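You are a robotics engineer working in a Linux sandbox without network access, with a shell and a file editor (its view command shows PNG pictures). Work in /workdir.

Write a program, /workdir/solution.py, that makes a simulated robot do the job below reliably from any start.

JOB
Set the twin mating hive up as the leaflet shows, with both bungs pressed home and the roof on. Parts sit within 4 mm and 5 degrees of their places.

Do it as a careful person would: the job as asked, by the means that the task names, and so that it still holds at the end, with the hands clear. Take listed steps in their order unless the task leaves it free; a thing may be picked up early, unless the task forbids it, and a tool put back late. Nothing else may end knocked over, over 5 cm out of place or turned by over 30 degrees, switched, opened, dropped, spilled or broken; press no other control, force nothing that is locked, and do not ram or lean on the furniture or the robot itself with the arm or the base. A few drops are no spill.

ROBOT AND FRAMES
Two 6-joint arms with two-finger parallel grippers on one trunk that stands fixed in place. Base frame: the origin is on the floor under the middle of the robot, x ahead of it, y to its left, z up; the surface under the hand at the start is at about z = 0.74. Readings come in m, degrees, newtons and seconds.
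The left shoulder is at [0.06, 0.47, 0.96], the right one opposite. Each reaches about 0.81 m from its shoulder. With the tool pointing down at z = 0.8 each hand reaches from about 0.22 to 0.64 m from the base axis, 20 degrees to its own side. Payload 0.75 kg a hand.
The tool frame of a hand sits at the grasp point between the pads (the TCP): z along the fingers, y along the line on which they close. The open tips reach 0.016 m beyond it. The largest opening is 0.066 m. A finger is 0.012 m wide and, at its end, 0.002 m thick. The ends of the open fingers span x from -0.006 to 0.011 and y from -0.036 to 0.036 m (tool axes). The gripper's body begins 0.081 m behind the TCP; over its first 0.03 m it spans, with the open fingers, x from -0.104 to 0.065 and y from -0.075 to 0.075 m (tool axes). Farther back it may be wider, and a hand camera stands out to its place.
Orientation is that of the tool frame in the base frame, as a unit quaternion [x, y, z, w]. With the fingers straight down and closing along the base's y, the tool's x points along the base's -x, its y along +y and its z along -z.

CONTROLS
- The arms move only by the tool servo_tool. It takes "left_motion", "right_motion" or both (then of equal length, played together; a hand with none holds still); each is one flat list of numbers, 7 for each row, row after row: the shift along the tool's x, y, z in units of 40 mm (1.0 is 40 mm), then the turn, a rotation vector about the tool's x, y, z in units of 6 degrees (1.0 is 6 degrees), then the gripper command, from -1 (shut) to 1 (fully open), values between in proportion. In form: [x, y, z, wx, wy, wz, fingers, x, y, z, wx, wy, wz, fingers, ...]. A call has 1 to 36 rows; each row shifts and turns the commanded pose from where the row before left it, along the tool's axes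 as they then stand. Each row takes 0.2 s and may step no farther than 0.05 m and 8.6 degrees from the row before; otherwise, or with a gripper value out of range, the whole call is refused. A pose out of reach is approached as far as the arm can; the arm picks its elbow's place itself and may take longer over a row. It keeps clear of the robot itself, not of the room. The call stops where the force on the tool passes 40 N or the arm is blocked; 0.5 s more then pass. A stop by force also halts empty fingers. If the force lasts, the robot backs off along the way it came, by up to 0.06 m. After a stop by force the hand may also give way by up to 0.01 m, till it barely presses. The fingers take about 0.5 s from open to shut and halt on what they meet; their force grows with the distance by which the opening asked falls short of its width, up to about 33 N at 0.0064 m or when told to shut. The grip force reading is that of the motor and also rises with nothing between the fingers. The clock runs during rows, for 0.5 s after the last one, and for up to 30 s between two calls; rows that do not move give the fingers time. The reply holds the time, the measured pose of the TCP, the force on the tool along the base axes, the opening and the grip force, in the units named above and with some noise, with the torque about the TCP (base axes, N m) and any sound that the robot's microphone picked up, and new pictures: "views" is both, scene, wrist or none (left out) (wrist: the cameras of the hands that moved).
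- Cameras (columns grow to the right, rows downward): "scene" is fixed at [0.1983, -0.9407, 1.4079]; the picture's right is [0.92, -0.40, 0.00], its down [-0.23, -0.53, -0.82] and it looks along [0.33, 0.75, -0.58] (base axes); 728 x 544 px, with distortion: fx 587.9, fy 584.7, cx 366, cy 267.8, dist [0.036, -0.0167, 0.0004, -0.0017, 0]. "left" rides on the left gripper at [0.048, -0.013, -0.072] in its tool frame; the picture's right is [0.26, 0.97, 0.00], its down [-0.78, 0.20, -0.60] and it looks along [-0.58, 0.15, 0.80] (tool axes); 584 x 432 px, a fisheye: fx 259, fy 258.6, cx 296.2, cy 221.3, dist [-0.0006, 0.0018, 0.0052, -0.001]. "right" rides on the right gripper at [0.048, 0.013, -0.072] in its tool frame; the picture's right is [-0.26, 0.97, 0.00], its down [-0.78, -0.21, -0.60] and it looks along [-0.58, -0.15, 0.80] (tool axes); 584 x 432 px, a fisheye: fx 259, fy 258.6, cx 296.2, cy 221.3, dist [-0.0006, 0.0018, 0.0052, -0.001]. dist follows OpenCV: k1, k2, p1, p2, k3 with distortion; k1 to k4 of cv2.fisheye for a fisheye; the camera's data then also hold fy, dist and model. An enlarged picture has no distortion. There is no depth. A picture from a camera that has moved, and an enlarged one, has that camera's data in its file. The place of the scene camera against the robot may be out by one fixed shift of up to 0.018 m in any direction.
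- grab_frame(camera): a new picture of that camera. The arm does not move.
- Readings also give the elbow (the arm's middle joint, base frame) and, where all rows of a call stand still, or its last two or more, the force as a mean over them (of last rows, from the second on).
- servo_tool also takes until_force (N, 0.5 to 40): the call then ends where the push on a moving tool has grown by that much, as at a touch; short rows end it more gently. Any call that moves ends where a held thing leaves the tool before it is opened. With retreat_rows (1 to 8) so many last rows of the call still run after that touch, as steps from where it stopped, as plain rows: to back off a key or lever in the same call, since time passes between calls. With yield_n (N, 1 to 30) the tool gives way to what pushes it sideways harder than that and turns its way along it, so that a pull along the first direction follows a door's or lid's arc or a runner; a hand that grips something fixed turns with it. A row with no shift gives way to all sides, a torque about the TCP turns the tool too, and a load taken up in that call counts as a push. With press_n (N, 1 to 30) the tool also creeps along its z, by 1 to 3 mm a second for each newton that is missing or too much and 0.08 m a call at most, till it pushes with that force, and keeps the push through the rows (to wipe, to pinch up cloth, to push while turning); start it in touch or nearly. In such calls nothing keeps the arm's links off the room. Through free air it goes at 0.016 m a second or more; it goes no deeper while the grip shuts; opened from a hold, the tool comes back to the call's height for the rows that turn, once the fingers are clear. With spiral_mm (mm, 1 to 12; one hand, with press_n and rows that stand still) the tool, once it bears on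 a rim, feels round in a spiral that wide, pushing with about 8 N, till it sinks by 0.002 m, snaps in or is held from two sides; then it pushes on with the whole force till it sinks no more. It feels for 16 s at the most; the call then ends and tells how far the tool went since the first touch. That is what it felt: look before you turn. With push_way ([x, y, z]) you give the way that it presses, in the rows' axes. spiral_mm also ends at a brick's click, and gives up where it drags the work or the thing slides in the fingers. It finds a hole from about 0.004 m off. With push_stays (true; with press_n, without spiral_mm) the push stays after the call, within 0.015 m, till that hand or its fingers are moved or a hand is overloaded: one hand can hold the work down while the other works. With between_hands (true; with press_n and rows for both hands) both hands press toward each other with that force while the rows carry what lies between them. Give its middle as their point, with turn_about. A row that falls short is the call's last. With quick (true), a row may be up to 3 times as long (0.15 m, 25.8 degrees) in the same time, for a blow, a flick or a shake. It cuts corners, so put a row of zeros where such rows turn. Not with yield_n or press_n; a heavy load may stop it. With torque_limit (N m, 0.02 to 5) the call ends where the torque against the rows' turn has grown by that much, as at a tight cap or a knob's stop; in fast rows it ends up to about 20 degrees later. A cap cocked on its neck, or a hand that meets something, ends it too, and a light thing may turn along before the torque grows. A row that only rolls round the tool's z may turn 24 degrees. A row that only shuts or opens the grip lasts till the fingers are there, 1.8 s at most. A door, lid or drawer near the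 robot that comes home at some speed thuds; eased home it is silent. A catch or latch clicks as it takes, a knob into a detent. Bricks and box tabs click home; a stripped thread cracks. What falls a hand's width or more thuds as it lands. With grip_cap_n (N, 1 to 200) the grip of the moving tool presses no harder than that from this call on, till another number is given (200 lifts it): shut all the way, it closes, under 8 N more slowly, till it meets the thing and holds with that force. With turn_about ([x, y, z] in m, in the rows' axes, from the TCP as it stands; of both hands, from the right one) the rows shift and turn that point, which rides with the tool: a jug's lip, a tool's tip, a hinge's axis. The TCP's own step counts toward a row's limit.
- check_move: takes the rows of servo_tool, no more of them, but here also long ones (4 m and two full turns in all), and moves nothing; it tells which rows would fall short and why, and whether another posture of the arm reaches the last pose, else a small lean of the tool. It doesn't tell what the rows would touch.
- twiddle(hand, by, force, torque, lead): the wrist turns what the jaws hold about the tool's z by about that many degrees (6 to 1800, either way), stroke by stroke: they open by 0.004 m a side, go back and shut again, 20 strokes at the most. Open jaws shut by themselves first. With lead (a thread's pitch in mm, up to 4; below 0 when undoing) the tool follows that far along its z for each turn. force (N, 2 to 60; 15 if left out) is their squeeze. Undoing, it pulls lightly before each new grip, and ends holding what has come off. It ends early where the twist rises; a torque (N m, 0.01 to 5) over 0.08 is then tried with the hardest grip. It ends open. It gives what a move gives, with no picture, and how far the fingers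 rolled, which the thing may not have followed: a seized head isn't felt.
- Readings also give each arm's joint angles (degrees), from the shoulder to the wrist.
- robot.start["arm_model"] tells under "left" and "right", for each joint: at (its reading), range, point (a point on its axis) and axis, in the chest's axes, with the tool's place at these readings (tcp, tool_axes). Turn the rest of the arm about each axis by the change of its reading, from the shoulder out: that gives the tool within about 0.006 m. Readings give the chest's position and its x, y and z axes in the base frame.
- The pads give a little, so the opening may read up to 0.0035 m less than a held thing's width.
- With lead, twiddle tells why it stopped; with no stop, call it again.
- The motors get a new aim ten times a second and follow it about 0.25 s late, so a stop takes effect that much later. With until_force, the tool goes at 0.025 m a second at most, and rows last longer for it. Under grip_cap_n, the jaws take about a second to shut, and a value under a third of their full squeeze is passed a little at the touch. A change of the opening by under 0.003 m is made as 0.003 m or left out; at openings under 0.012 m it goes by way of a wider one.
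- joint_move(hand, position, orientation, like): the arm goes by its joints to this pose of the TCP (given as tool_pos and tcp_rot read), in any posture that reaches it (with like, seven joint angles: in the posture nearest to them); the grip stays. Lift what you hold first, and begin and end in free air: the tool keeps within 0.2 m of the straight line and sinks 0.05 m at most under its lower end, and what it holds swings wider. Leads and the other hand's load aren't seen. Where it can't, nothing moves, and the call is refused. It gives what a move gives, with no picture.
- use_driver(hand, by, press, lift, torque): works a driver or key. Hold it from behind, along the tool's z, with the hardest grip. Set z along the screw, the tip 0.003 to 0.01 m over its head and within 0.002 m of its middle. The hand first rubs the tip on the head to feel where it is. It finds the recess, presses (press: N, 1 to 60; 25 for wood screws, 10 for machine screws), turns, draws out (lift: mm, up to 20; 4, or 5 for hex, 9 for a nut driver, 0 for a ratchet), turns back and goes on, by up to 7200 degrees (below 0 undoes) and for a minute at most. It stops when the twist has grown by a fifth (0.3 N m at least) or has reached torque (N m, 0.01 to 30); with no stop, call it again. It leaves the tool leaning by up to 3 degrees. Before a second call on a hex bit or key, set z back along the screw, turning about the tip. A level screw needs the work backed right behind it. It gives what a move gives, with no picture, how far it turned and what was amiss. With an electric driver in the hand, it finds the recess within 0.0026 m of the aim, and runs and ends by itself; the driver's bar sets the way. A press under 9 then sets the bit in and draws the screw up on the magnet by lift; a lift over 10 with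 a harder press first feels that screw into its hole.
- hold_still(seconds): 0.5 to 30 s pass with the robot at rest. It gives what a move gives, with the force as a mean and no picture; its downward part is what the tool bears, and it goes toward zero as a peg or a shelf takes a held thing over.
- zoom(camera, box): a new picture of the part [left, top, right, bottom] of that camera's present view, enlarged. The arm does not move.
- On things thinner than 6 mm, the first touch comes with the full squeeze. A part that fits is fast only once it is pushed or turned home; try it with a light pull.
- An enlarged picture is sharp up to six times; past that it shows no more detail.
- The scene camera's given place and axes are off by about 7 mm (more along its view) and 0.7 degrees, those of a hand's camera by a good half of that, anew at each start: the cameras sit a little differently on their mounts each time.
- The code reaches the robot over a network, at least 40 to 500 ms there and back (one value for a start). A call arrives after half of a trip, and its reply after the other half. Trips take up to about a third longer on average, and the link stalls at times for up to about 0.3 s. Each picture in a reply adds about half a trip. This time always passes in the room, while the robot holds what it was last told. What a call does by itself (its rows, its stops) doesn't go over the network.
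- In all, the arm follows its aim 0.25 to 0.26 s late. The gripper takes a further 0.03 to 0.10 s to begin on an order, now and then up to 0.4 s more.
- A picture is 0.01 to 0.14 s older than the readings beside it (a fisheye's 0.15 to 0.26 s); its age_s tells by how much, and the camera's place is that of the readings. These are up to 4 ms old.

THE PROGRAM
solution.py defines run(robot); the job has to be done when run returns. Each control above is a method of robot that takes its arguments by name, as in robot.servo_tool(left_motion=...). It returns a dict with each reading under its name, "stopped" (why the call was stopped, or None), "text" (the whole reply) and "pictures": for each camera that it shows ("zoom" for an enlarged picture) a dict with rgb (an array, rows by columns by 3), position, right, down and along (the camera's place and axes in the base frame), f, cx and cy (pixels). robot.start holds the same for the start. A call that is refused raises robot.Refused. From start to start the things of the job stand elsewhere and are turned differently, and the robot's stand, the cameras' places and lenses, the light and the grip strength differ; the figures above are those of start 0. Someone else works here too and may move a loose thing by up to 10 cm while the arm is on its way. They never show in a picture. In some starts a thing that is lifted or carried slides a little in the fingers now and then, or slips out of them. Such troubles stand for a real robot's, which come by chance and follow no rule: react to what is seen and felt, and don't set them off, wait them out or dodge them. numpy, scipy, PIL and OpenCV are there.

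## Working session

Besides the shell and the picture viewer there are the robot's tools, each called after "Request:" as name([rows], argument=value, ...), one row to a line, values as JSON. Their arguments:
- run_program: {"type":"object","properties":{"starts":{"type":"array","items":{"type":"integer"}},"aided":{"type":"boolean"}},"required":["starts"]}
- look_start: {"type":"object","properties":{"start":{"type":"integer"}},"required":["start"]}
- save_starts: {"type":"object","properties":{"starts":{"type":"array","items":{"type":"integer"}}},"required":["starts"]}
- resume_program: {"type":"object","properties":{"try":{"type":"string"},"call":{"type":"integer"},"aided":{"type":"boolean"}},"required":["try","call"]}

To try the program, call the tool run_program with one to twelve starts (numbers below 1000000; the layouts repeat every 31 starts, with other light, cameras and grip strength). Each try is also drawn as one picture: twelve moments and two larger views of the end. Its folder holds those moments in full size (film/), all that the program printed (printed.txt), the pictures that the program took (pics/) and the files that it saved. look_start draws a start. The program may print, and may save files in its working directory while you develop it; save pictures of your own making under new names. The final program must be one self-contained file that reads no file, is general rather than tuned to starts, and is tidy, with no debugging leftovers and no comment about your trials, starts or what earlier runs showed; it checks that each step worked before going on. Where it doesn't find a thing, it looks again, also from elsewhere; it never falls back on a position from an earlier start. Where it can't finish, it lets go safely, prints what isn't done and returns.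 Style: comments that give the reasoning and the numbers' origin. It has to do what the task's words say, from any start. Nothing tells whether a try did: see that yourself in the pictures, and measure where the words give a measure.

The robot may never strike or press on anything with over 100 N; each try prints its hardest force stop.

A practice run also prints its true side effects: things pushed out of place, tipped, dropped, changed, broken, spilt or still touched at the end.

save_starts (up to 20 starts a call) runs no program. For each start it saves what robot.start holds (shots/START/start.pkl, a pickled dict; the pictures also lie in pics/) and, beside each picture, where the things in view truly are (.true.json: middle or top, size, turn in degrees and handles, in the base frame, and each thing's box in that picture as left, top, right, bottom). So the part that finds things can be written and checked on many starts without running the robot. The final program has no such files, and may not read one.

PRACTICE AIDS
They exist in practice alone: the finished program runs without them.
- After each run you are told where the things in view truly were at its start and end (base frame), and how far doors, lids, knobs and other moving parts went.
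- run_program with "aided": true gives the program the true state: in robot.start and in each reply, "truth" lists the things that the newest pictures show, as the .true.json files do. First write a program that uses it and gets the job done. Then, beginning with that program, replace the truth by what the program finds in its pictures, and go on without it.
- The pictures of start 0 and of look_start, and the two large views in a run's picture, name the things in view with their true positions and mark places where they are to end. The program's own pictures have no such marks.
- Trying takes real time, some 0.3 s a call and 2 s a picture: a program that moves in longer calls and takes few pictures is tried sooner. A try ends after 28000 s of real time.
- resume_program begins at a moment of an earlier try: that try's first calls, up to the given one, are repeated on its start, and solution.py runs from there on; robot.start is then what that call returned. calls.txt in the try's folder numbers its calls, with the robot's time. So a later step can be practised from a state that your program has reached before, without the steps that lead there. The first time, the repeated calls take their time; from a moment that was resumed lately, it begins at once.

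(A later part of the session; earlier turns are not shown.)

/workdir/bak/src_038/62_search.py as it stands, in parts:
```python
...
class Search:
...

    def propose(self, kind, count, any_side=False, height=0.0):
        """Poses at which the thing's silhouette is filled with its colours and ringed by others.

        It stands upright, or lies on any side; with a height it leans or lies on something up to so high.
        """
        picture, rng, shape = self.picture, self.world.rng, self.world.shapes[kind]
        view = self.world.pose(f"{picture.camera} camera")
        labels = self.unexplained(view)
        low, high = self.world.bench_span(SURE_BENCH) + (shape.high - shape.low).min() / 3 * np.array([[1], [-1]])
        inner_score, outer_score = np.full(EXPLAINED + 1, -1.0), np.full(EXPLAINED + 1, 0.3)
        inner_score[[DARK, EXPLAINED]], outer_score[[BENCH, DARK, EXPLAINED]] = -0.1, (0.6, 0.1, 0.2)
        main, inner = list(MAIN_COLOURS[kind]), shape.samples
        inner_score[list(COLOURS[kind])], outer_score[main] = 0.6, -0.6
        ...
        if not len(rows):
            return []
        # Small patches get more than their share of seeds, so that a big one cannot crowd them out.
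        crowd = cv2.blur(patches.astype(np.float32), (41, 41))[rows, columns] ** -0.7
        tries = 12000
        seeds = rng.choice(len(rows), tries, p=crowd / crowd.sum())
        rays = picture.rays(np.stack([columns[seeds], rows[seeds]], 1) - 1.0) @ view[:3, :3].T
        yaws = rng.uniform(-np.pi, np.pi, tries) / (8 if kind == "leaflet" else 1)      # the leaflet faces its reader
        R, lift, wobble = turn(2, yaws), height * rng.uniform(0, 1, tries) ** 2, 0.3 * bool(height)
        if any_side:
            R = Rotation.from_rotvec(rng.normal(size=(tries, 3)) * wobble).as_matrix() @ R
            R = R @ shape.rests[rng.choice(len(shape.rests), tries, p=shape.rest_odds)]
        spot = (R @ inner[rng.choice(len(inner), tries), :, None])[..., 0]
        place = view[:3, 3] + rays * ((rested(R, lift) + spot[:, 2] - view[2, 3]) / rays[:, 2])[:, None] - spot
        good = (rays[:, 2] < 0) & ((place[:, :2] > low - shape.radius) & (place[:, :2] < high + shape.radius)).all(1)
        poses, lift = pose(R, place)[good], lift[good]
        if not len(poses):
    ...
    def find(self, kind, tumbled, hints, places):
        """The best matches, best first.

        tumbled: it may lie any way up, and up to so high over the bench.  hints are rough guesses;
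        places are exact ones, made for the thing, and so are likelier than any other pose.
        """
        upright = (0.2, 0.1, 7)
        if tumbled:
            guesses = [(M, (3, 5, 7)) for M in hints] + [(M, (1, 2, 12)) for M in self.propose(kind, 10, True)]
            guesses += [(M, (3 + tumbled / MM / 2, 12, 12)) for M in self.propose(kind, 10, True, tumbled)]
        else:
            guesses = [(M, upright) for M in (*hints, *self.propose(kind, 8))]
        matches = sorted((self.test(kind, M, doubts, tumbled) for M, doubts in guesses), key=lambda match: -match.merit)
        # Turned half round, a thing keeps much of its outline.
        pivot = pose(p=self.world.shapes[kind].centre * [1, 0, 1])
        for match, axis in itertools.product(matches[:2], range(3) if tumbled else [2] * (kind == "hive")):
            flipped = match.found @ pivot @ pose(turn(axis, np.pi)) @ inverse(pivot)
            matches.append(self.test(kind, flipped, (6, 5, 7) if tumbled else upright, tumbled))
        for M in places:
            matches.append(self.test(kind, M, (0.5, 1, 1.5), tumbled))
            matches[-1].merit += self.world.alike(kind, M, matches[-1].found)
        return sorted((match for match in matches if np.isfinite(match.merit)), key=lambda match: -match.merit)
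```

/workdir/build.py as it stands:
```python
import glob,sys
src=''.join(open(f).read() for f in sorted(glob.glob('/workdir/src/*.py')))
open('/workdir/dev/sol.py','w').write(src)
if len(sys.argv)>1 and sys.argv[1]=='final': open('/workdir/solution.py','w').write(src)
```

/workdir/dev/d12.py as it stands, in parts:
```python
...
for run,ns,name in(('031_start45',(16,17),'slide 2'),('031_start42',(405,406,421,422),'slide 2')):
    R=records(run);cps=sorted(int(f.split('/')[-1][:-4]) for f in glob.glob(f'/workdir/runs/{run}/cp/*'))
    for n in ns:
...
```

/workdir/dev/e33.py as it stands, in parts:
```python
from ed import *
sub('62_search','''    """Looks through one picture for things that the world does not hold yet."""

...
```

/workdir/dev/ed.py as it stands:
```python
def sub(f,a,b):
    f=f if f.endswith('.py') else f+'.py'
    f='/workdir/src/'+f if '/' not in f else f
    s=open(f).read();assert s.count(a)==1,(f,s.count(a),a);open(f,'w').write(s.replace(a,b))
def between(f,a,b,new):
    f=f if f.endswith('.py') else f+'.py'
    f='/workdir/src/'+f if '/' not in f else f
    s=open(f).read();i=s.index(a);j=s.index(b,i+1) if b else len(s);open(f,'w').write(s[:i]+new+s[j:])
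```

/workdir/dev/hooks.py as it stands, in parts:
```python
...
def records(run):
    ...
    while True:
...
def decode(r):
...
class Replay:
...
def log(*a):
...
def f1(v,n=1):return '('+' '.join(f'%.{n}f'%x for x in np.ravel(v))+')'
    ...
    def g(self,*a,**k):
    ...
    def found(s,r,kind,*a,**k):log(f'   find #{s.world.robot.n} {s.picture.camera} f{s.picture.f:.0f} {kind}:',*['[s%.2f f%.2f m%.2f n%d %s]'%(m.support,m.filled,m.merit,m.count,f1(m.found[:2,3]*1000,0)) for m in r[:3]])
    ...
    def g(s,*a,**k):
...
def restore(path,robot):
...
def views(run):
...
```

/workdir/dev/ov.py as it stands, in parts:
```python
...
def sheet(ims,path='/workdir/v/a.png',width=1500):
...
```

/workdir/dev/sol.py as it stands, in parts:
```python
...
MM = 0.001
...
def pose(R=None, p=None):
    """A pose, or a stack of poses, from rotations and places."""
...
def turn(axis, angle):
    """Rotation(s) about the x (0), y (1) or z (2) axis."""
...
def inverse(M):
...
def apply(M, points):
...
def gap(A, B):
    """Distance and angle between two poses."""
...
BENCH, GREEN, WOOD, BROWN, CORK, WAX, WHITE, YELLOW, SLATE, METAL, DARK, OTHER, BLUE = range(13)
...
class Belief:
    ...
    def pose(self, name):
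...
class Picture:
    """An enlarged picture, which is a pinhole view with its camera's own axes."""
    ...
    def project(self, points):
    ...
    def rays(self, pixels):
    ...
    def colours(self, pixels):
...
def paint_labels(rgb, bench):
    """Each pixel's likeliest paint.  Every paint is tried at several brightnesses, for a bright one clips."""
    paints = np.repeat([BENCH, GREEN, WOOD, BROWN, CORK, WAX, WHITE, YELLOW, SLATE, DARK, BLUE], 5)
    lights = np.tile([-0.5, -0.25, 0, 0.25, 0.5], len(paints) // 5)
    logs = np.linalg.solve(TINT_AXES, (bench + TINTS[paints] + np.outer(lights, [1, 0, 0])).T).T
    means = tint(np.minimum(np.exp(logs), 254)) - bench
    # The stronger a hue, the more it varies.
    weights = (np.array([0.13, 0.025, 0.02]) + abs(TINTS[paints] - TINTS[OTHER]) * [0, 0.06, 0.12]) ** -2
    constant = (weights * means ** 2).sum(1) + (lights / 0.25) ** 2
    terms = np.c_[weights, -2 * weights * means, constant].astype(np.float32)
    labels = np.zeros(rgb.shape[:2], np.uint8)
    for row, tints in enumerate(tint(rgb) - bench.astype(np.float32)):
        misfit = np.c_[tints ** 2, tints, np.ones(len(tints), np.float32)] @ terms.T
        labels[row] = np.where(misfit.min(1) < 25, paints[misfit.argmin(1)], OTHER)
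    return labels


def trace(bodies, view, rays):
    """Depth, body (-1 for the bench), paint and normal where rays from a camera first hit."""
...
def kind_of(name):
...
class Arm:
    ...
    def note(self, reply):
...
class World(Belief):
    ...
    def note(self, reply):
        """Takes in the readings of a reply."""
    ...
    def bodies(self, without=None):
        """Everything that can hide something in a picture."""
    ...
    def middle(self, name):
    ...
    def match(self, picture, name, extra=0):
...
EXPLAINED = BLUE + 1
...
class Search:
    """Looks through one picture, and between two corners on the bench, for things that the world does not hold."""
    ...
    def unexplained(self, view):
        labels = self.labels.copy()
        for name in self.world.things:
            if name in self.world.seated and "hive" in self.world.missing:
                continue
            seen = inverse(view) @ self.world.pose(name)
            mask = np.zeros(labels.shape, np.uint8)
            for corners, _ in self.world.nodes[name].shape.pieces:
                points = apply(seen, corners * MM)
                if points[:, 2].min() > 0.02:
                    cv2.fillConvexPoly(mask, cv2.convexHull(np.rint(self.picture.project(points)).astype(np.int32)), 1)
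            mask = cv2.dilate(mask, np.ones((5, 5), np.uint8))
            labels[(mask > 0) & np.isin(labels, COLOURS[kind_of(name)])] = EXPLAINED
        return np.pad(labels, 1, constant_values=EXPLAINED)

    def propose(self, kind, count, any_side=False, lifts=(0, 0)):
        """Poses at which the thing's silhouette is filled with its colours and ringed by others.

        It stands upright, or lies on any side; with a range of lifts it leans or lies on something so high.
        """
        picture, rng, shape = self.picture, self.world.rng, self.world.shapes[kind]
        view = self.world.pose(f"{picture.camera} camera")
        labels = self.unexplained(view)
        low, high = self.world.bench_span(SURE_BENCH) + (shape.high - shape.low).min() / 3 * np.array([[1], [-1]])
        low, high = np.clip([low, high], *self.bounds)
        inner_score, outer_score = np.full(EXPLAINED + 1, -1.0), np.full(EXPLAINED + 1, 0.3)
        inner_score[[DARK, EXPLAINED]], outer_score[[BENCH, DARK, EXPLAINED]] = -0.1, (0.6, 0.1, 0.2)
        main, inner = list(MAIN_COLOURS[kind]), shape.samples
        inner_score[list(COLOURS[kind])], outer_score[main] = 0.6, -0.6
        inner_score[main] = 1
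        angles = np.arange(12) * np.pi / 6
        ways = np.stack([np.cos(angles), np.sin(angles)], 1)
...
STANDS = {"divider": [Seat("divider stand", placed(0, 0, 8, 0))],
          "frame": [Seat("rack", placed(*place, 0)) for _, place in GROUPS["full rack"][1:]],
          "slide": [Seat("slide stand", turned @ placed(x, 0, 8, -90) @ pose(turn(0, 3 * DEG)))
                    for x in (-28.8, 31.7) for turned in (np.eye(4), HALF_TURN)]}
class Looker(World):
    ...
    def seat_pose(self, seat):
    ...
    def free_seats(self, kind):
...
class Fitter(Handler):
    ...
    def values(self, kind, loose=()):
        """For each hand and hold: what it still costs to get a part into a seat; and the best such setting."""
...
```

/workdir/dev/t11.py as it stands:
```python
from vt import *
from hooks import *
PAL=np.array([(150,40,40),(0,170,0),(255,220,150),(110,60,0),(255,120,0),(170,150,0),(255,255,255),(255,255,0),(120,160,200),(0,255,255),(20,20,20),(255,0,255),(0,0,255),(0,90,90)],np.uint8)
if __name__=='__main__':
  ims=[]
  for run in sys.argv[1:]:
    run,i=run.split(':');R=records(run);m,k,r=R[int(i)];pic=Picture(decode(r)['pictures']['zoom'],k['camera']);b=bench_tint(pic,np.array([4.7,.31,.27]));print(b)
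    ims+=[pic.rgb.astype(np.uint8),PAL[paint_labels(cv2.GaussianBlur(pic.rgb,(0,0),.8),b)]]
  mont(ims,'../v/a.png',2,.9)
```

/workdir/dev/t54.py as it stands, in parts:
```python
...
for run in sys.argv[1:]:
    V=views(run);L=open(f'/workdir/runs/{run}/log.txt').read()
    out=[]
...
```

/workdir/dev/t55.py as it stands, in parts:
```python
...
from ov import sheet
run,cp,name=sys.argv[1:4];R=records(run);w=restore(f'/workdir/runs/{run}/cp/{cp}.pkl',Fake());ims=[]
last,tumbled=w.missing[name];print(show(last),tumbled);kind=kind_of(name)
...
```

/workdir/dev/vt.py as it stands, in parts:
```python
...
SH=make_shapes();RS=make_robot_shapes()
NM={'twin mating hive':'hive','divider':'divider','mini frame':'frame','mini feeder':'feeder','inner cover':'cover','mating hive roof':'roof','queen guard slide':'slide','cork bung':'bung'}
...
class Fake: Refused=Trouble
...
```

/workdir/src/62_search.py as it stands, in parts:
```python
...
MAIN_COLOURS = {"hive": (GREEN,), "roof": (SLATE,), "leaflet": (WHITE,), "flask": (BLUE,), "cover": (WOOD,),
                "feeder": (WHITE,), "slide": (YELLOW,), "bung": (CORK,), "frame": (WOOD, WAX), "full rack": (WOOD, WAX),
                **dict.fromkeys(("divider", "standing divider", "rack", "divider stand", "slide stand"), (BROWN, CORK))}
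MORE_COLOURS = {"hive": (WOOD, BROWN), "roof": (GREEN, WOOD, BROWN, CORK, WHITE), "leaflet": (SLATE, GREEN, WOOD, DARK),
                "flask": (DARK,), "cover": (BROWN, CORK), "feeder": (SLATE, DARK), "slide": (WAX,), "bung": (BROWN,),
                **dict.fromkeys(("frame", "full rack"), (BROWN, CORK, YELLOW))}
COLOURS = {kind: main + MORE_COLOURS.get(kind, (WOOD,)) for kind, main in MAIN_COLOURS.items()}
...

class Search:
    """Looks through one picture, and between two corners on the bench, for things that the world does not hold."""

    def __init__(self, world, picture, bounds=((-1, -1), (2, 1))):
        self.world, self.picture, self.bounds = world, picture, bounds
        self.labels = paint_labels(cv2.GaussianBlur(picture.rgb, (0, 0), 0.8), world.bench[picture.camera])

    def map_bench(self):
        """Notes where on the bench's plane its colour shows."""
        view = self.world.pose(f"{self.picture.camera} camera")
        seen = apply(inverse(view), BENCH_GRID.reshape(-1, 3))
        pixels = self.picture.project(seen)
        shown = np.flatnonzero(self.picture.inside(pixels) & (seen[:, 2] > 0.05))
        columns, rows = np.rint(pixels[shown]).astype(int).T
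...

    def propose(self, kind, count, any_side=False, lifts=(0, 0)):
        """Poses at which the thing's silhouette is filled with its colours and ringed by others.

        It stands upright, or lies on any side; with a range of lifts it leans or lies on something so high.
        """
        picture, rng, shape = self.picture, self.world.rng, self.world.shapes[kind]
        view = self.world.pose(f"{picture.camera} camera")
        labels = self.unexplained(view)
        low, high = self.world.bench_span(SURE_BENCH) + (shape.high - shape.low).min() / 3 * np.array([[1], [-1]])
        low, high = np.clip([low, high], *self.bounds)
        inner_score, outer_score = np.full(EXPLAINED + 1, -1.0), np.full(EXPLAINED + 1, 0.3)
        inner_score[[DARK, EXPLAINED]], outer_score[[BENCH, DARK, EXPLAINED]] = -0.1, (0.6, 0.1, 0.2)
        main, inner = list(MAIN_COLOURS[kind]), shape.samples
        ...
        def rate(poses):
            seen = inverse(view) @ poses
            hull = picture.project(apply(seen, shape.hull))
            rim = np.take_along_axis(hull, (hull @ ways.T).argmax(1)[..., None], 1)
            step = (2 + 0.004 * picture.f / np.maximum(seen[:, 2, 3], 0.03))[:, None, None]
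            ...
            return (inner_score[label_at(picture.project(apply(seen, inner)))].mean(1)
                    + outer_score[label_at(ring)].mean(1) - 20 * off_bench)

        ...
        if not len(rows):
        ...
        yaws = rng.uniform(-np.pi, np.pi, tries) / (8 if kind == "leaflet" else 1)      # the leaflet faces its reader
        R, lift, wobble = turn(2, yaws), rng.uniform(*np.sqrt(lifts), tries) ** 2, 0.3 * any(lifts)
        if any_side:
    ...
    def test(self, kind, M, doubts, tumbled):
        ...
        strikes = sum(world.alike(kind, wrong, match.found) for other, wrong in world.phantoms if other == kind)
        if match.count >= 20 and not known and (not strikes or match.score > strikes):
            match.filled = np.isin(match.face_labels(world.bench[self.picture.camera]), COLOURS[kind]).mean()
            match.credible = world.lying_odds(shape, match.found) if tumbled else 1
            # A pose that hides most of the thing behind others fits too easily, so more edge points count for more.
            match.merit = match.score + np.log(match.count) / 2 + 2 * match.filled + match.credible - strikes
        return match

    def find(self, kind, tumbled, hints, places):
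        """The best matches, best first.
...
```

View /workdir/v/a.png

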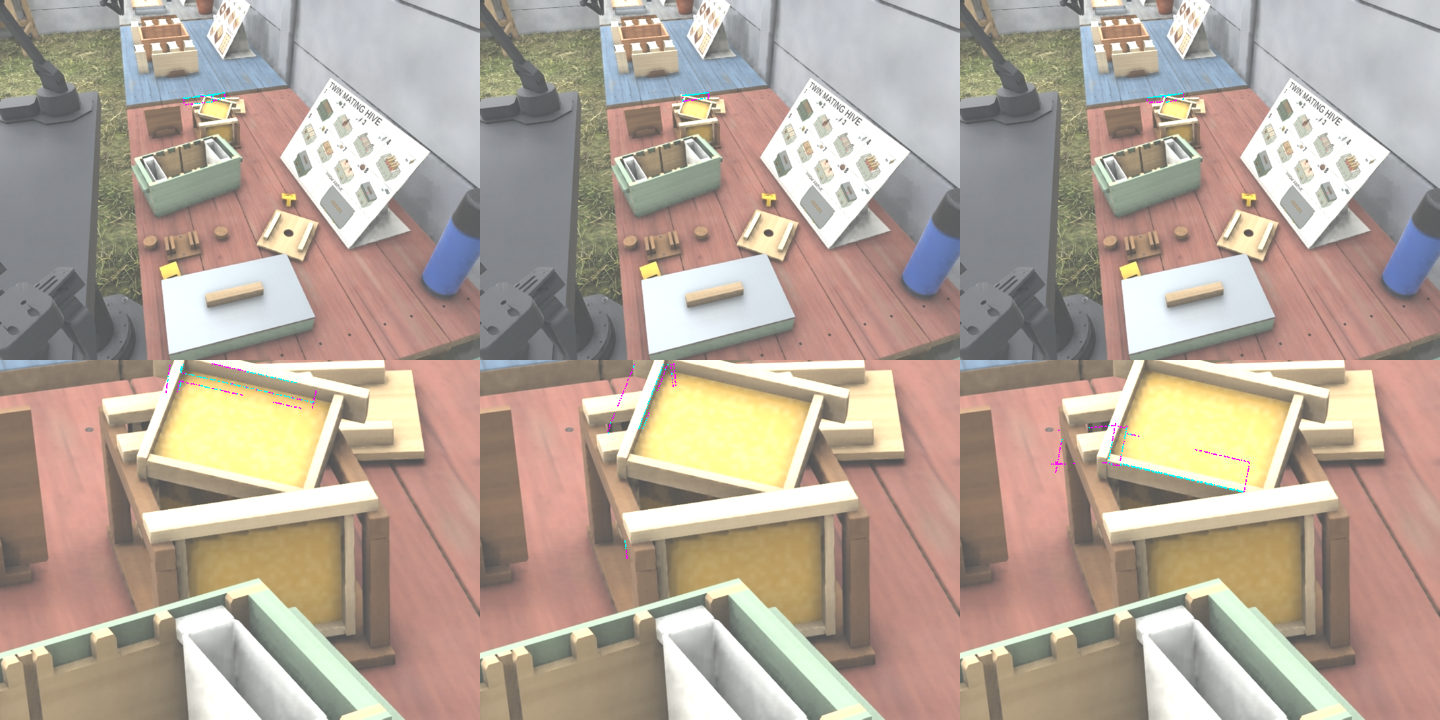

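```bash
cd /workdir/dev && sed -n 1,75p ../src/20_shapes.py | grep -n "samples\|rests\|rest_odds\|pieces\|def " ; cat > t56.py <<'E'
import sys;sys.path.insert(0,'/workdir/dev')
from vt import *
from hooks import *
from ov import sheet
from t11 import PAL
run,cp=sys.argv[1:3];R=records(run);w=restore(f'/workdir/runs/{run}/cp/{cp}.pkl',Fake());ims=[]
for n in map(int,sys.argv[3:]):
    r=decode(R[n][2]);cam=R[n][1]['camera']
    for m,k,x in R[int(cp):n]:
        if m=='servo_tool':w.note(decode(x))
    pic=Picture(r['pictures']['zoom'],cam);S=Search(w,pic);V=w.pose(cam+' camera')
    P=np.vstack([np.array(PAL),[[255,0,255]]*3]).astype(np.uint8)
    t=time.time();g=np.stack(np.meshgrid(np.arange(0,pic.size[0],4.),np.arange(0,pic.size[1],4.)),-1);p=trace(w.bodies(),V,pic.rays(g.reshape(-1,2)))[2].reshape(g.shape[:2]);print(time.time()-t)
    ims+=[cv2.resize(P[x],(480,360),interpolation=0) for x in(S.labels,S.unexplained(V),p)]
sheet(ims)
E
grep -n "PAL" t11.py | head -2; python t56.py 039_start5 287 292
```

```text
4:# The things' shapes, as unions of convex pieces.  All sizes are in mm; they were measured by
5:# fitting the pieces' edges to enlarged pictures taken from several sides.
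14:def block(x0, x1, y0, y1, z0, z1, paint, bevel=(0, 0)):
21:def prism(outline, y0, y1, paint):
26:def drum(rings, paint, sides=24):
32:def mirrored(pieces, axes):
33:    """The pieces together with their mirror images along the named axes."""
36:        pieces = pieces + [(corners * flip, paint) for corners, paint in pieces]
37:    return pieces
40:def shifted(pieces, x=0, y=0, z=0):
41:    return [(corners + [x, y, z], paint) for corners, paint in pieces]
45:    """Convex pieces, prepared for ray casting, for edge matching and for distance queries."""
47:    def __init__(self, pieces, solid=None, edges=None):
49:        for index, (corners, paint) in enumerate(pieces):
65:        # Every edge gets a point each millimetre; those buried between pieces can never be seen.
3:PAL=np.array([(150,40,40),(0,170,0),(255,220,150),(110,60,0),(255,120,0),(170,150,0),(255,255,255),(255,255,0),(120,160,200),(0,255,255),(20,20,20),(255,0,255),(0,0,255),(0,90,90)],np.uint8)
8:    ims+=[pic.rgb.astype(np.uint8),PAL[paint_labels(cv2.GaussianBlur(pic.rgb,(0,0),.8),b)]]
0.010256052017211914
```

View /workdir/v/a.png

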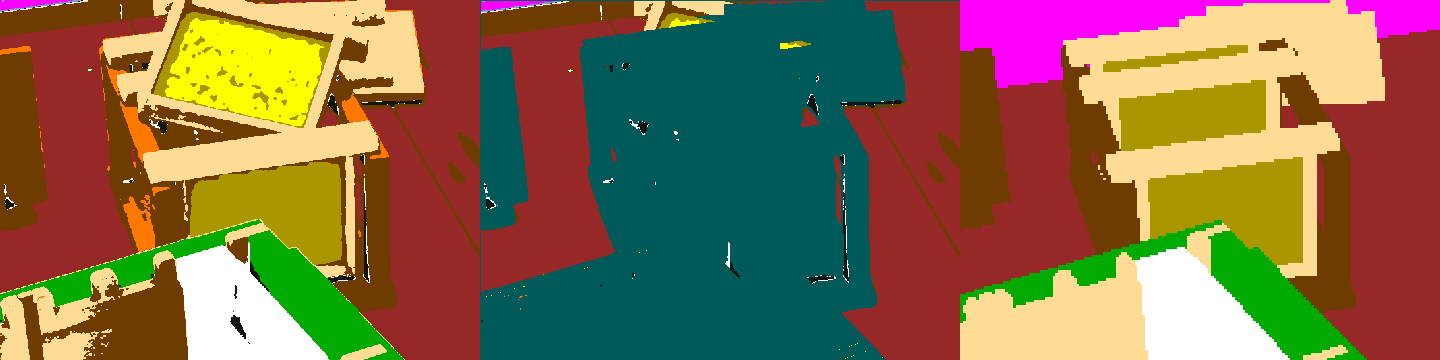

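```bash
cd /workdir && sed -n 44,125p src/20_shapes.py; grep -n '"frame"' -A4 src/20_shapes.py
```

```text
class Shape:
    """Convex pieces, prepared for ray casting, for edge matching and for distance queries."""

    def __init__(self, pieces, solid=None, edges=None):
        planes, owner, paints, spans = [], [], [], []
        for index, (corners, paint) in enumerate(pieces):
            hull = ConvexHull(corners)
            faces = hull.equations[np.unique(hull.equations.round(4) + 0.0, axis=0, return_index=True)[1]]
            corners = corners[hull.vertices]
            on = abs(corners @ faces[:, :3].T + faces[:, 3]) < 1e-3
            # Two corners that share two faces span an edge.
            spans += [sorted((tuple(corners[i]), tuple(corners[j])))
                      for i, j in zip(*np.nonzero(np.triu(on.astype(int) @ on.T >= 2, 1)))]
            planes.append(faces)
            owner += [index] * len(faces)
            paints += [paint] * len(faces)
        planes = np.vstack(planes)
        self.normals, self.offsets = planes[:, :3], -planes[:, 3] * MM
        self.owner, self.paints = np.array(owner), np.array(paints)
        self.starts = np.flatnonzero(np.diff(self.owner, prepend=-1))

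        # Every edge gets a point each millimetre; those buried between pieces can never be seen.
        points, tangents = [np.zeros((0, 3))], [np.zeros((0, 3))]
        for a, b in np.array(spans if edges is None else edges):
            count = max(1, round(np.linalg.norm(b - a)))
            points.append(a + np.outer((np.arange(count) + 0.5) / count, b - a))
            tangents.append(np.tile(unit(b - a), (count, 1)))
        points, tangents = np.vstack(points), np.vstack(tangents)
        across = unit(np.cross(tangents, [0.48, 0.6, 0.64]))
        ring = [np.cos(a) * across + np.sin(a) * np.cross(tangents, across) for a in np.arange(8) * np.pi / 4]
        exposed = ~np.all([self.contains((points + 0.2 * d) * MM) for d in ring], axis=0)
        keep = np.sort(np.unique(points[exposed].round(1), axis=0, return_index=True)[1])
        self.points, self.tangents = points[exposed][keep] * MM, tangents[exposed][keep]
        # Golden-ratio ranks: the points below any rank lie evenly along every edge.
        self.ranks = np.arange(len(keep)) * 0.6180339887 % 1

        # Probes, some 20 mm apart along the edges, stand for the thing where it may bump into others.
        probes = [np.linspace(a, b, 2 + int(np.linalg.norm(b - a) / 20)) for a, b in np.array(spans)]
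        self.probes = np.unique(np.vstack(probes).round(1), axis=0) * MM

        # Samples lie inside the pieces, the more in one the larger it is.
        rng, sizes = np.random.default_rng(0), np.array([ConvexHull(corners).area for corners, _ in pieces])
        self.samples = np.array([rng.dirichlet(np.full(len(pieces[i][0]), 2 / len(pieces[i][0]))) @ pieces[i][0] * MM
                                 for i in rng.choice(len(pieces), 80, p=sizes / sizes.sum())])

        self.pieces = pieces
        every = np.vstack([corners for corners, _ in pieces]) * MM
        hull = ConvexHull(every)
        self.hull = every[hull.vertices]
        # It lies steady on those facets of its hull over which its weight hangs; likelier on the larger ones.
        volumes = [ConvexHull(corners).volume for corners, _ in pieces]
        weight = np.average([corners.mean(0) * MM for corners, _ in pieces], 0, volumes)
        triangles, ups = every[hull.simplices] - weight, -hull.equations[:, :3]
        areas = np.einsum("ijk,ik->ij", np.cross(triangles, np.roll(triangles, 1, 1)), ups)
        steady = abs(areas.sum(1)) > 0.999 * abs(areas).sum(1)
        odds = (ups[steady] @ ups.T > 0.999) @ abs(areas.sum(1))
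        level = unit(triangles[:, 1] - triangles[:, 0])
        self.rests, self.rest_odds = np.stack([level, np.cross(ups, level), ups], 1)[steady], odds / odds.sum()
        self.low, self.high = every.min(0), every.max(0)
        self.centre, self.radius = (self.low + self.high) / 2, np.linalg.norm(self.high - self.low) / 2
        self.corners = np.array(list(itertools.product(*zip(self.low, self.high))))
        solid = [corners * MM for corners, _ in solid or pieces]
        self.box_middles = np.array([(c.max(0) + c.min(0)) / 2 for c in solid], np.float32)
        self.box_halves = np.array([(c.max(0) - c.min(0)) / 2 for c in solid], np.float32)

    def contains(self, points):
        outside = points @ self.normals.T - self.offsets
        return (np.maximum.reduceat(outside, self.starts, axis=1) < 0).any(1)

    def cast(self, origin, rays):
        """Inverse distance (0 for a miss) and face of the first hit of rays from one origin.

        The inverse distance to a plane is linear in the ray, so one product gives them all: a
        ray is inside a piece behind its last front plane and before its first back plane.
        """
        room = self.offsets - self.normals @ origin
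        room[abs(room) < 1e-9] = 1e-9
        front = room < 0
        seen = np.add.reduceat(front, self.starts)[self.owner] > 0
        slopes = (self.normals / room[:, None]).astype(np.float32)
        rays = rays.astype(np.float32).T
        faces, backs = np.flatnonzero(front), np.flatnonzero(~front & seen)
154:GROUPS = {"full rack": [("rack", (0, 0, 0))] + [("frame", (0, y, 14)) for y in (-72, -24, 24, 72)],
155-          "standing divider": [("divider stand", (0, 0, 0)), ("divider", (0, 0, 8))]}
156-
157-
158-def make_shapes():
--
191:        "hive": hive, "frame": frame, "feeder": feeder, "slide": slide,
192-        "divider": Shape(block(-63.5, 63.5, -3, 3, 0, 104, BROWN)),
193-        "cover": Shape(board + drum([(12.5, 9.9), (12.5, 10.05)], BROWN), board),
194-        "bung": Shape(drum([(11.5, 0), (12, 6)], CORK) + drum([(17.5, 6), (17.5, 19)], CORK)),
195-        "roof": Shape(block(-145, 145, -83, 83, 0, 46, GREEN) + block(-145, 145, -83, 83, 46, 47, SLATE)
```

```bash
cd /workdir/dev && cat > e34.py <<'E'
from ed import *
sub('62_search','''        labels = self.unexplained(view)
''','''        # Seen against the things that it lies on, its pixels may have their colours.
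        labels = np.pad(self.labels if lifts[0] else self.unexplained(view), 1, constant_values=EXPLAINED)
''')
sub('62_search','''        return np.pad(labels, 1, constant_values=EXPLAINED)
''','''        return labels
''')
E
python e34.py && cd .. && python build.py && cd dev && python t55.py 039_start5 287 "frame 3" 291 292 && sed -i 's/^run,cp,name=sys.argv\[1:4\]/if os.environ.get("W"):sol.MAIN_COLOURS["frame"]=(WAX,YELLOW)\nrun,cp,name=sys.argv[1:4]/' t55.py && W=1 python t55.py 039_start5 287 "frame 3" 291 292; ./seg 039_start8 305 345 'CHECKP|find' | cut -c1-60 | head -20; ./seg 036_start1028 450 480 'CHECKP|find|LOSE|enter' | cut -c1-160 | head
```

```text
(569.2 211.7 876.7)(-151.8 -7.7 18.0) 0.10429540497075884
291 scene 1s [s0.80 f1.00 m6.67 n142 (558 182 860) t115] [s0.71 f1.00 m6.22 n123 (554 188 856) t110] [s0.71 f1.00 m6.18 n135 (558 183 859) t115]
291 scene 1s [s0.79 f1.00 m6.45 n100 (553 155 875) t66] [s0.77 f1.00 m6.37 n96 (554 157 874) t66] [s0.75 f1.00 m6.33 n126 (554 183 860) t108]
291 scene 1s [s0.81 f1.00 m6.66 n144 (560 167 868) t111] [s0.80 f1.00 m6.51 n134 (558 164 870) t111] [s0.77 f0.99 m6.36 n107 (545 188 856) t64]
292 scene 5s [s0.56 f1.00 m6.30 n450 (561 182 859) t67] [s0.56 f0.99 m6.27 n450 (561 180 860) t67] [s0.56 f0.98 m6.27 n450 (556 163 874) t67]
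292 scene 5s [s0.51 f1.00 m5.78 n210 (585 368 800) t79] [s0.44 f0.99 m5.73 n450 (553 150 878) t121] [s0.64 f0.98 m5.69 n450 (540 151 882) t59]
292 scene 6s [s0.60 f0.97 m6.47 n450 (539 173 868) t58] [s0.55 f0.96 m6.14 n450 (553 163 873) t72] [s0.49 f0.97 m5.84 n343 (537 174 867) t58]
(569.2 211.7 876.7)(-151.8 -7.7 18.0) 0.10429540497075884
291 scene 1s [s0.62 f0.93 m5.88 n154 (550 142 885) t108] [s0.64 f0.93 m5.82 n154 (533 137 885) t111] [s0.58 f0.92 m5.70 n153 (551 142 885) t109]
291 scene 1s [s0.77 f1.00 m6.68 n137 (560 157 876) t105] [s0.79 f1.00 m6.66 n136 (561 161 874) t106] [s0.76 f1.00 m6.20 n83 (554 157 873) t75]
291 scene 1s [s0.60 f0.82 m5.59 n126 (568 391 851) t103] [s0.80 f1.00 m5.24 n105 (546 114 905) t79] [s0.80 f1.00 m5.16 n100 (546 115 905) t79]
292 scene 6s [s0.94 f1.00 m7.69 n450 (578 293 851) t73] [s0.94 f1.00 m7.66 n450 (578 293 851) t73] [s0.70 f1.00 m7.12 n450 (545 166 871) t84]
292 scene 6s [s0.58 f0.98 m6.34 n450 (557 148 881) t62] [s0.45 f1.00 m5.68 n160 (600 402 784) t3] [s0.65 f0.96 m5.63 n450 (547 102 909) t60]
292 scene 6s [s0.57 f0.96 m6.14 n450 (559 149 859) t68] [s0.53 f0.96 m6.01 n450 (559 148 860) t68] [s0.45 f1.00 m5.68 n165 (599 402 784) t3]
CHECKPOINT 307 step  real 1433 cpu 181
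CHECKPOINT 313 step  real 1450 cpu 182
   find #317 scene f539 frame: [s0.86 f0.70 m6.31 n71 (413 6
   find #318 scene f3201 frame: [s0.84 f1.00 m7.46 n159 (556
CHECKPOINT 318 step  real 1477 cpu 190
   find #322 left f257 frame: [s0.58 f0.91 m6.33 n385 (406 6
   find #323 left f570 frame: [s0.61 f0.80 m6.36 n450 (427 6
CHECKPOINT 323 step  real 1521 cpu 203
   find #327 left f257 frame: [s0.57 f1.00 m6.57 n103 (529 3
   find #328 left f1123 frame: [s0.72 f1.00 m7.56 n435 (529 
CHECKPOINT 328 step  real 1552 cpu 212
   find #334 right f257 frame: [s0.75 f0.95 m5.97 n134 (594 
   find #335 right f827 frame: [s0.57 f0.90 m5.99 n281 (607 
   find #336 right f1205 frame: [s0.70 f0.90 m6.12 n450 (591
   find #337 right f1059 frame: [s0.60 f0.90 m5.84 n450 (623
CHECKPOINT 337 step  real 1636 cpu 234
   find #341 scene f539 frame: [s0.67 f0.74 m5.81 n177 (694 
   find #342 scene f3235 frame: [s0.83 f1.00 m7.37 n155 (555
CHECKPOINT 342 step  real 1674 cpu 241
CHECKPOINT 454 step  real 1453 cpu 200
CHECKPOINT 456 step  real 1457 cpu 200
CHECKPOINT 461 step  real 1482 cpu 211
CHECKPOINT 466 step  real 1509 cpu 222
CHECKPOINT 470 step  real 1537 cpu 232
CHECKPOINT 474 step  real 1560 cpu 243
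CHECKPOINT 477 step  real 1583 cpu 253
CHECKPOINT 480 step  real 1607 cpu 264
```

View /workdir/v/a.png

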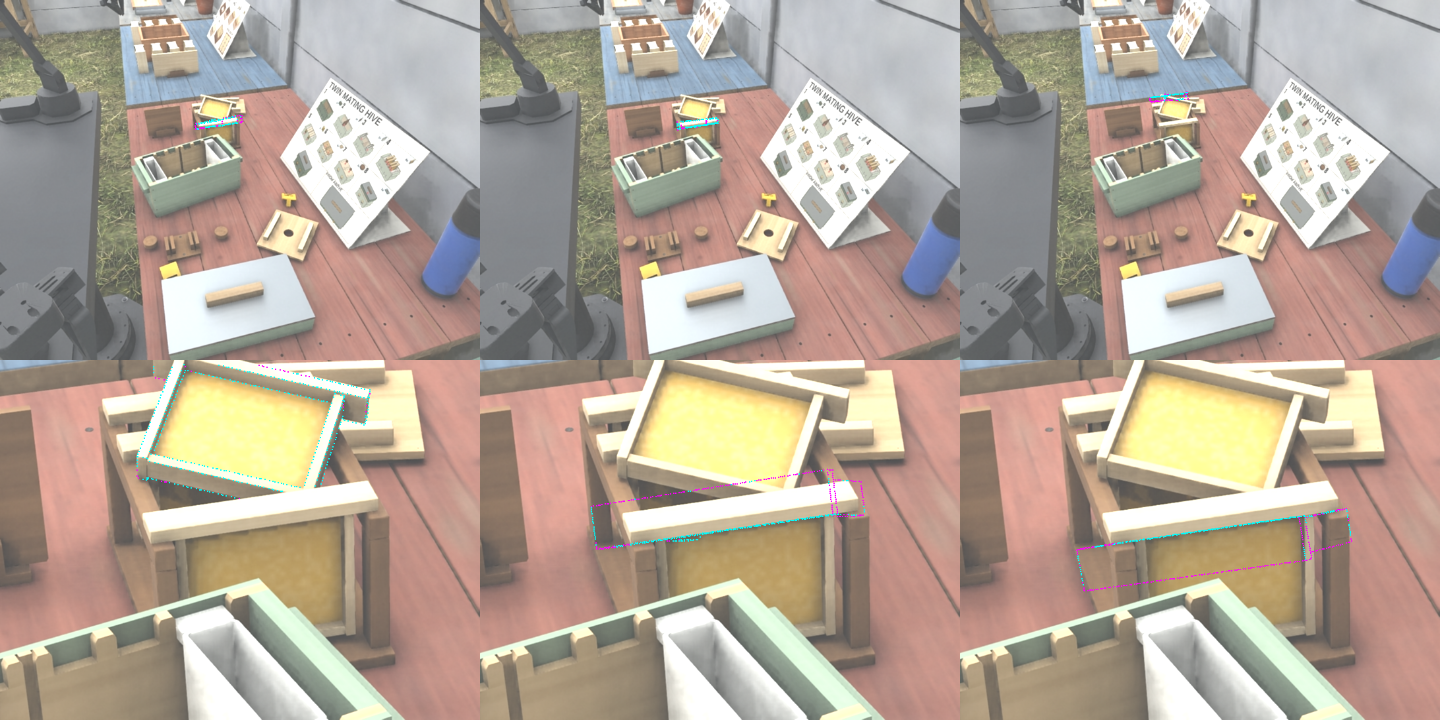

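```bash
cd /workdir && cp bak/src_038/62_search.py src/62_search.py && cd dev && cat > e35.py <<'E'
from ed import *
sub('62_search','''"bung": (CORK,), "frame": (WOOD, WAX), "full rack": (WOOD, WAX),
''','''"bung": (CORK,), "frame": (WAX, YELLOW), "full rack": (WOOD, WAX),
''')
sub('62_search','''                **dict.fromkeys(("frame", "full rack"), (BROWN, CORK, YELLOW))}''','''                "frame": (WOOD, BROWN, CORK), "full rack": (BROWN, CORK, YELLOW)}''')
sub('62_search','''class Search:
    """Looks through one picture for things that the world does not hold yet."""

    def __init__(self, world, picture):
        self.world, self.picture = world, picture
''','''class Change:
    """Where a thing that got lost can be, by the scene camera's whole view before it was taken and now."""

    def __init__(self, world, picture, name, former, before):
        self.kind, self.picture, self.view = kind_of(name), picture, world.pose("scene camera")
        rays = picture.rays(np.stack(np.meshgrid(*map(np.arange, picture.size * 1.0)), -1).reshape(-1, 2))
        bodies = [(world.shapes[self.kind], former)] + [(world.nodes[n].shape, world.pose(n)) for n in world.things]
        depth, body = (values.reshape(picture.rgb.shape[:2]) for values in trace(bodies, self.view, rays)[:2])
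        # Grain stays under 3 of the 255 levels here.  At its former place the thing may show again unchanged.
        changed = (np.linalg.norm(cv2.blur(picture.rgb - before.rgb, (3, 3)), axis=2) > 12) | (body == 0)
        self.least_depth = np.pad(cv2.erode(np.where(changed, 0, depth), np.ones((5, 5), np.uint8)), 1)

    def allows(self, points):
        """For sets of points: the share that shows where the view has changed, or is hidden, or out of it."""
        seen = apply(inverse(self.view), points)
        x, y = np.clip(np.rint(self.picture.project(seen)).astype(int) + 1, 0, self.picture.size + 1).T
        return np.mean(seen[..., 2] > self.least_depth[y, x].T, axis=-1)


class Search:
    """Looks through one picture for things that the world does not hold yet."""

    def __init__(self, world, picture):
        self.world, self.picture = world, picture
''')
sub('62_search','''any_side=False, height=0.0):''','''any_side=False, lifts=(0, 0)):''')
sub('62_search','''        It stands upright, or lies on any side; with a height it leans or lies on something up to so high.
''','''        It stands upright, or lies on any side; with a range of lifts it leans or lies on something so high.
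''')
sub('62_search','''turn(2, yaws), height * rng.uniform(0, 1, tries) ** 2, 0.3 * bool(height)''','''turn(2, yaws), rng.uniform(*np.sqrt(lifts), tries) ** 2, 0.3 * any(lifts)''')
sub('62_search','''            guesses += [(M, (3 + tumbled / MM / 2, 12, 12)) for M in self.propose(kind, 10, True, tumbled)]
''','''            # If it fell, it may have come down on top of a tall thing.
            for low in (0, 0.75 * tumbled)[:1 + (tumbled > 0.03 and self.has_fallen(kind))]:
                doubts = 3 + (tumbled - low) / MM / 2, 12, 12
                guesses += [(M, doubts) for M in self.propose(kind, 10, True, (low, tumbled))]
''')
sub('62_search','''        labels = self.unexplained(view)
''','''        # Seen against the things that it lies on, it may have their colours.
        labels = np.pad(self.labels if lifts[0] else self.unexplained(view), 1, constant_values=EXPLAINED)
''')
sub('62_search','''        return np.pad(labels, 1, constant_values=EXPLAINED)
''','''        return labels

    def has_fallen(self, kind):
        return self.world.change is not None and self.world.change.kind == kind

    def ruled_out(self, kind, poses):
        """The share of a fallen thing that would show at each pose although the scene has not changed there."""
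        return 1 - self.world.change.allows(apply(poses, self.world.shapes[kind].samples)) if self.has_fallen(kind) else 0
''')
sub('62_search','''.mean(1) - 20 * off_bench)''','''.mean(1) - 20 * off_bench - 2 * self.ruled_out(kind, poses))''')
sub('62_search','''        if match.count >= 20 and not known and (not strikes or match.score > strikes):
''','''        ruled_out = self.ruled_out(kind, match.found)
        if match.count >= 20 and not known and ruled_out < 0.4 and (not strikes or match.score > strikes):
''')
sub('62_search','''            match.merit = match.score + np.log(match.count) / 2 + 2 * match.filled + match.credible - strikes
''','''            match.merit = (match.score + np.log(match.count) / 2 + 2 * match.filled + match.credible - strikes
                           - 3 * ruled_out)
''')
E
python e35.py && cd .. && python build.py && cd dev && cat > t57.py <<'E'
"""t57 RUN...: for each injected drop, the whole-view search with and without the change"""
import sys;sys.path.insert(0,'/workdir/dev')
from vt import *
from hooks import *
from ov import sheet
import re,glob
ims=[]
def whole(R,n):return R[n][0]=='zoom' and R[n][1]['camera']=='scene' and R[n][1]['box'][:2]==[0,0] and R[n][1]['box'][2]>700
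for run in sys.argv[1:]:
    R=records(run);L=open(f'/workdir/runs/{run}/log.txt').read();cps=sorted(int(os.path.basename(p)[:-4]) for p in glob.glob(f'/workdir/runs/{run}/cp/*'));V=views(run)
    for m in re.finditer(r'DROPPED #(\d+)[\s\S]*? LOSE #\d+ (\S+(?: \d)?) ',L):
        n,name=int(m[1]),m[2];kind=kind_of(name)
        if os.environ.get('K') and kind not in os.environ['K']:continue
        cp=min(c for c in cps if c>n);a=max(i for i in range(1,n) if whole(R,i));b=[i for i in range(cp,len(R)) if whole(R,i)][1]
        w=restore(f'/workdir/runs/{run}/cp/{cp}.pkl',Fake())
        for mm,k,x in R[cp:b]:
            if mm=='servo_tool':w.note(decode(x))
        P=lambda i:Picture(decode(R[i][2])['pictures']['zoom'],'scene');pic=P(b);last,tumbled=w.missing[name]
        T=[np.array(t['centre']) for i in range(b-1,min(b+3,len(R))) for t in decode(R[i][2]).get('truth',[]) if NM.get(t['name'])==kind]
        T=[t for t in T if all(np.linalg.norm(w.middle(o)-t)>.02 for o in w.things if kind_of(o)==kind)];t=T[0] if T else np.full(3,np.nan)
        C=Change(w,pic,name,V[a]['things'][name],P(a));out=''
        places=[w.seat_pose(s) for s in STANDS.get(kind,[])+w.free_seats(kind) if s.base in w.things]
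        for w.change in(None,C):
            F=Search(w,pic).find(kind,tumbled,[last],places);F.sort(key=lambda f:-(f.merit+f.found[2,:3]@last[2,:3]/4-gap(f.found,last)[0]/.2))
            out+=' |'+''.join(' %3.0f/%.2f'%(1000*np.linalg.norm(apply(f.found,SH[kind].centre)-t),f.support) for f in F[:3])
        print(run,n,name,f1(t*1000,0),'h%.0f'%(tumbled*1000),out,flush=True)
        if len(ims)<9:
            im=np.clip(pic.rgb,0,255).astype(np.uint8);im[C.least_depth[1:-1,1:-1]>0]//=3;ims.append(cv2.resize(im,(480,360),interpolation=cv2.INTER_AREA))
sheet(ims,os.environ.get('O','/workdir/v/a.png'))
E
(O=/workdir/v/b.png python t57.py 039_start2 039_start3 039_start9 038_start12 038_start13 > /tmp/o2 2>&1 &) ; time python t57.py 039_start5 039_start8 039_start7; sleep 20; cat /tmp/o2
```

```text
039_start5 145 feeder 2 (488 493 780) h20  |  53/0.74  54/0.72 113/0.78 |   7/0.79   7/0.74   8/0.82
039_start5 168 feeder 1 (314 254 780) h20  |  15/0.92  16/0.93   8/0.91 |   8/0.92   9/0.91   9/0.93
039_start5 257 frame 4 (578 213 799) h97  |   7/0.92  77/0.71  78/0.68 |   7/0.92  61/0.82  61/0.82
039_start5 283 frame 3 (585 289 851) h104  |  63/0.38 360/0.44 300/0.66 |  83/0.84  84/0.74  84/0.80
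039_start8 146 feeder 2 (463 433 780) h104  |  60/0.33  65/0.33  58/0.27 |  37/0.73  38/0.68  26/0.62
039_start8 175 feeder 1 (324 151 761) h115  | 181/0.39 183/0.23 213/0.28 |   6/0.96   6/0.96  17/0.85
039_start8 280 frame 4 (530 215 799) h97  |   2/0.92  84/0.73 108/0.68 |   2/0.92  43/0.95  40/0.94
039_start8 309 frame 3 (477 279 850) h104  | 104/0.59  91/0.58 101/0.54 |  44/0.72  42/0.67  43/0.66
039_start8 369 frame 1 (214 433 780) h113  | 357/0.48 297/0.36  53/0.35 | 325/0.65 322/0.74 326/0.65
039_start8 597 frame 2 (-297 785 10) h24  | 1276/0.31 1252/0.18 1324/0.39 | 1216/0.22 1328/0.17
039_start7 154 feeder 2 (524 417 780) h80  |  53/0.50  55/0.40  56/0.48 |  11/0.82   7/0.79   7/0.74
039_start7 177 feeder 1 (347 411 780) h20  |  11/0.87  15/0.84   6/0.72 |   7/0.76   8/0.77   8/0.62
039_start7 282 frame 4 (578 175 799) h97  |   7/0.53  26/0.72  26/0.72 |  22/0.76   8/0.53  63/0.66
039_start7 307 frame 1 (579 319 799) h97  |   3/0.64 126/0.77 126/0.71 |  72/0.87 109/0.88  71/0.83
039_start7 360 frame 3 (577 198 848) h104  |  60/0.58  86/0.61 158/0.74 |  83/0.88  83/0.70  60/0.52
039_start7 390 frame 2 (582 274 849) h153  |  64/0.72 125/0.58  58/0.79 |  40/0.76  39/0.76  40/0.83
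039_start2 53 slide 1 (522 -336 744) h20  |   1/0.71   2/0.67  11/0.51 |   1/0.70   1/0.67   2/0.64
039_start2 153 slide 2 (592 -384 744) h20  |   0/0.58  14/0.69  30/0.58 |   0/0.61  50/0.44  37/0.67
039_start2 243 cover 1 (399 -176 752) h115  |   1/0.84   1/0.85   3/0.83 |   3/0.83   1/0.84   4/0.82
039_start2 296 cover 2 (382 19 752) h20  |   4/0.72   3/0.73   2/0.74 |   2/0.72   5/0.71   2/0.73
039_start2 349 bung 1 (432 -361 749) h20  |  12/0.70  10/0.76  12/0.66 |  12/0.65  12/0.64  10/0.60
039_start2 417 bung 2 (596 -283 749) h20  |   3/0.79   3/0.78   3/0.72 |   3/0.82   6/0.75   2/0.78
039_start2 491 roof (654 -429 775) h135  |   2/0.96   2/0.94   3/0.94 |   2/0.94   2/0.95   2/0.93
039_start3 59 cover 2 (424 -111 769) h70  |  13/0.85  12/0.85  13/0.83 |  13/0.85  13/0.85  15/0.89
039_start3 147 slide 2 (340 -249 744) h28  |   7/0.69  77/0.63  37/0.62 |   7/0.68   7/0.65   7/0.53
039_start3 236 slide 1 (279 -127 752) h115  |   6/0.59  11/0.55  17/0.48 |  11/0.59 155/0.63 142/0.60
039_start3 432 cover 1 (393 173 752) h116  |   5/0.99   4/0.99   4/0.99 |   4/0.99   4/0.99   4/0.98
039_start3 505 bung 1 (397 -282 750) h20  |  24/0.81  24/0.73  24/0.78 |  16/0.77  13/0.76  17/0.72
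039_start3 625 roof (576 -376 775) h20  |   9/0.91   9/0.91   9/0.91 |  11/0.93  10/0.92   9/0.91
039_start3 672 bung 2 (714 -93 749) h20  |  11/0.74  11/0.70   9/0.69 |  19/0.78  11/0.81  19/0.79
039_start9 55 cover 1 (332 -60 753) h35  |   3/0.78   3/0.78   4/0.78 |   4/0.78   3/0.79   3/0.78
039_start9 79 cover 2 (416 121 752) h25  |   3/0.93   3/0.91   3/0.91 |   3/0.91   3/0.91   3/0.91
039_start9 186 slide 2 (485 -138 752) h20  |  87/0.45  67/0.42 153/0.40 | 153/0.40 125/0.31
039_start9 221 slide 1 (315 -196 744) h28  |  13/0.64   8/0.62   3/0.60 |  13/0.63   8/0.62   7/0.60
039_start9 451 bung 2 (320 -265 749) h28  |  12/0.72  12/0.71  13/0.68 |   8/0.80   8/0.76   6/0.72
039_start9 479 bung 1 (693 -171 749) h20  |   4/0.74   4/0.74  10/0.64 |   4/0.77   4/0.73   6/0.76
039_start9 671 roof (522 -374 775) h28  |   3/0.99   3/0.98   3/0.97 |   3/0.99   4/0.98   3/0.97
038_start12 69 divider (368 296 822) h104  |  24/0.81  31/0.79  37/0.80 |  36/0.81  24/0.81  37/0.81
038_start13 70 divider (230 451 743) h29  |  34/0.49  35/0.49  36/0.49 |  35/0.48  35/0.49  40/0.48
real	1m21.028s
user	1m16.188s
sys	0m1.220s
```

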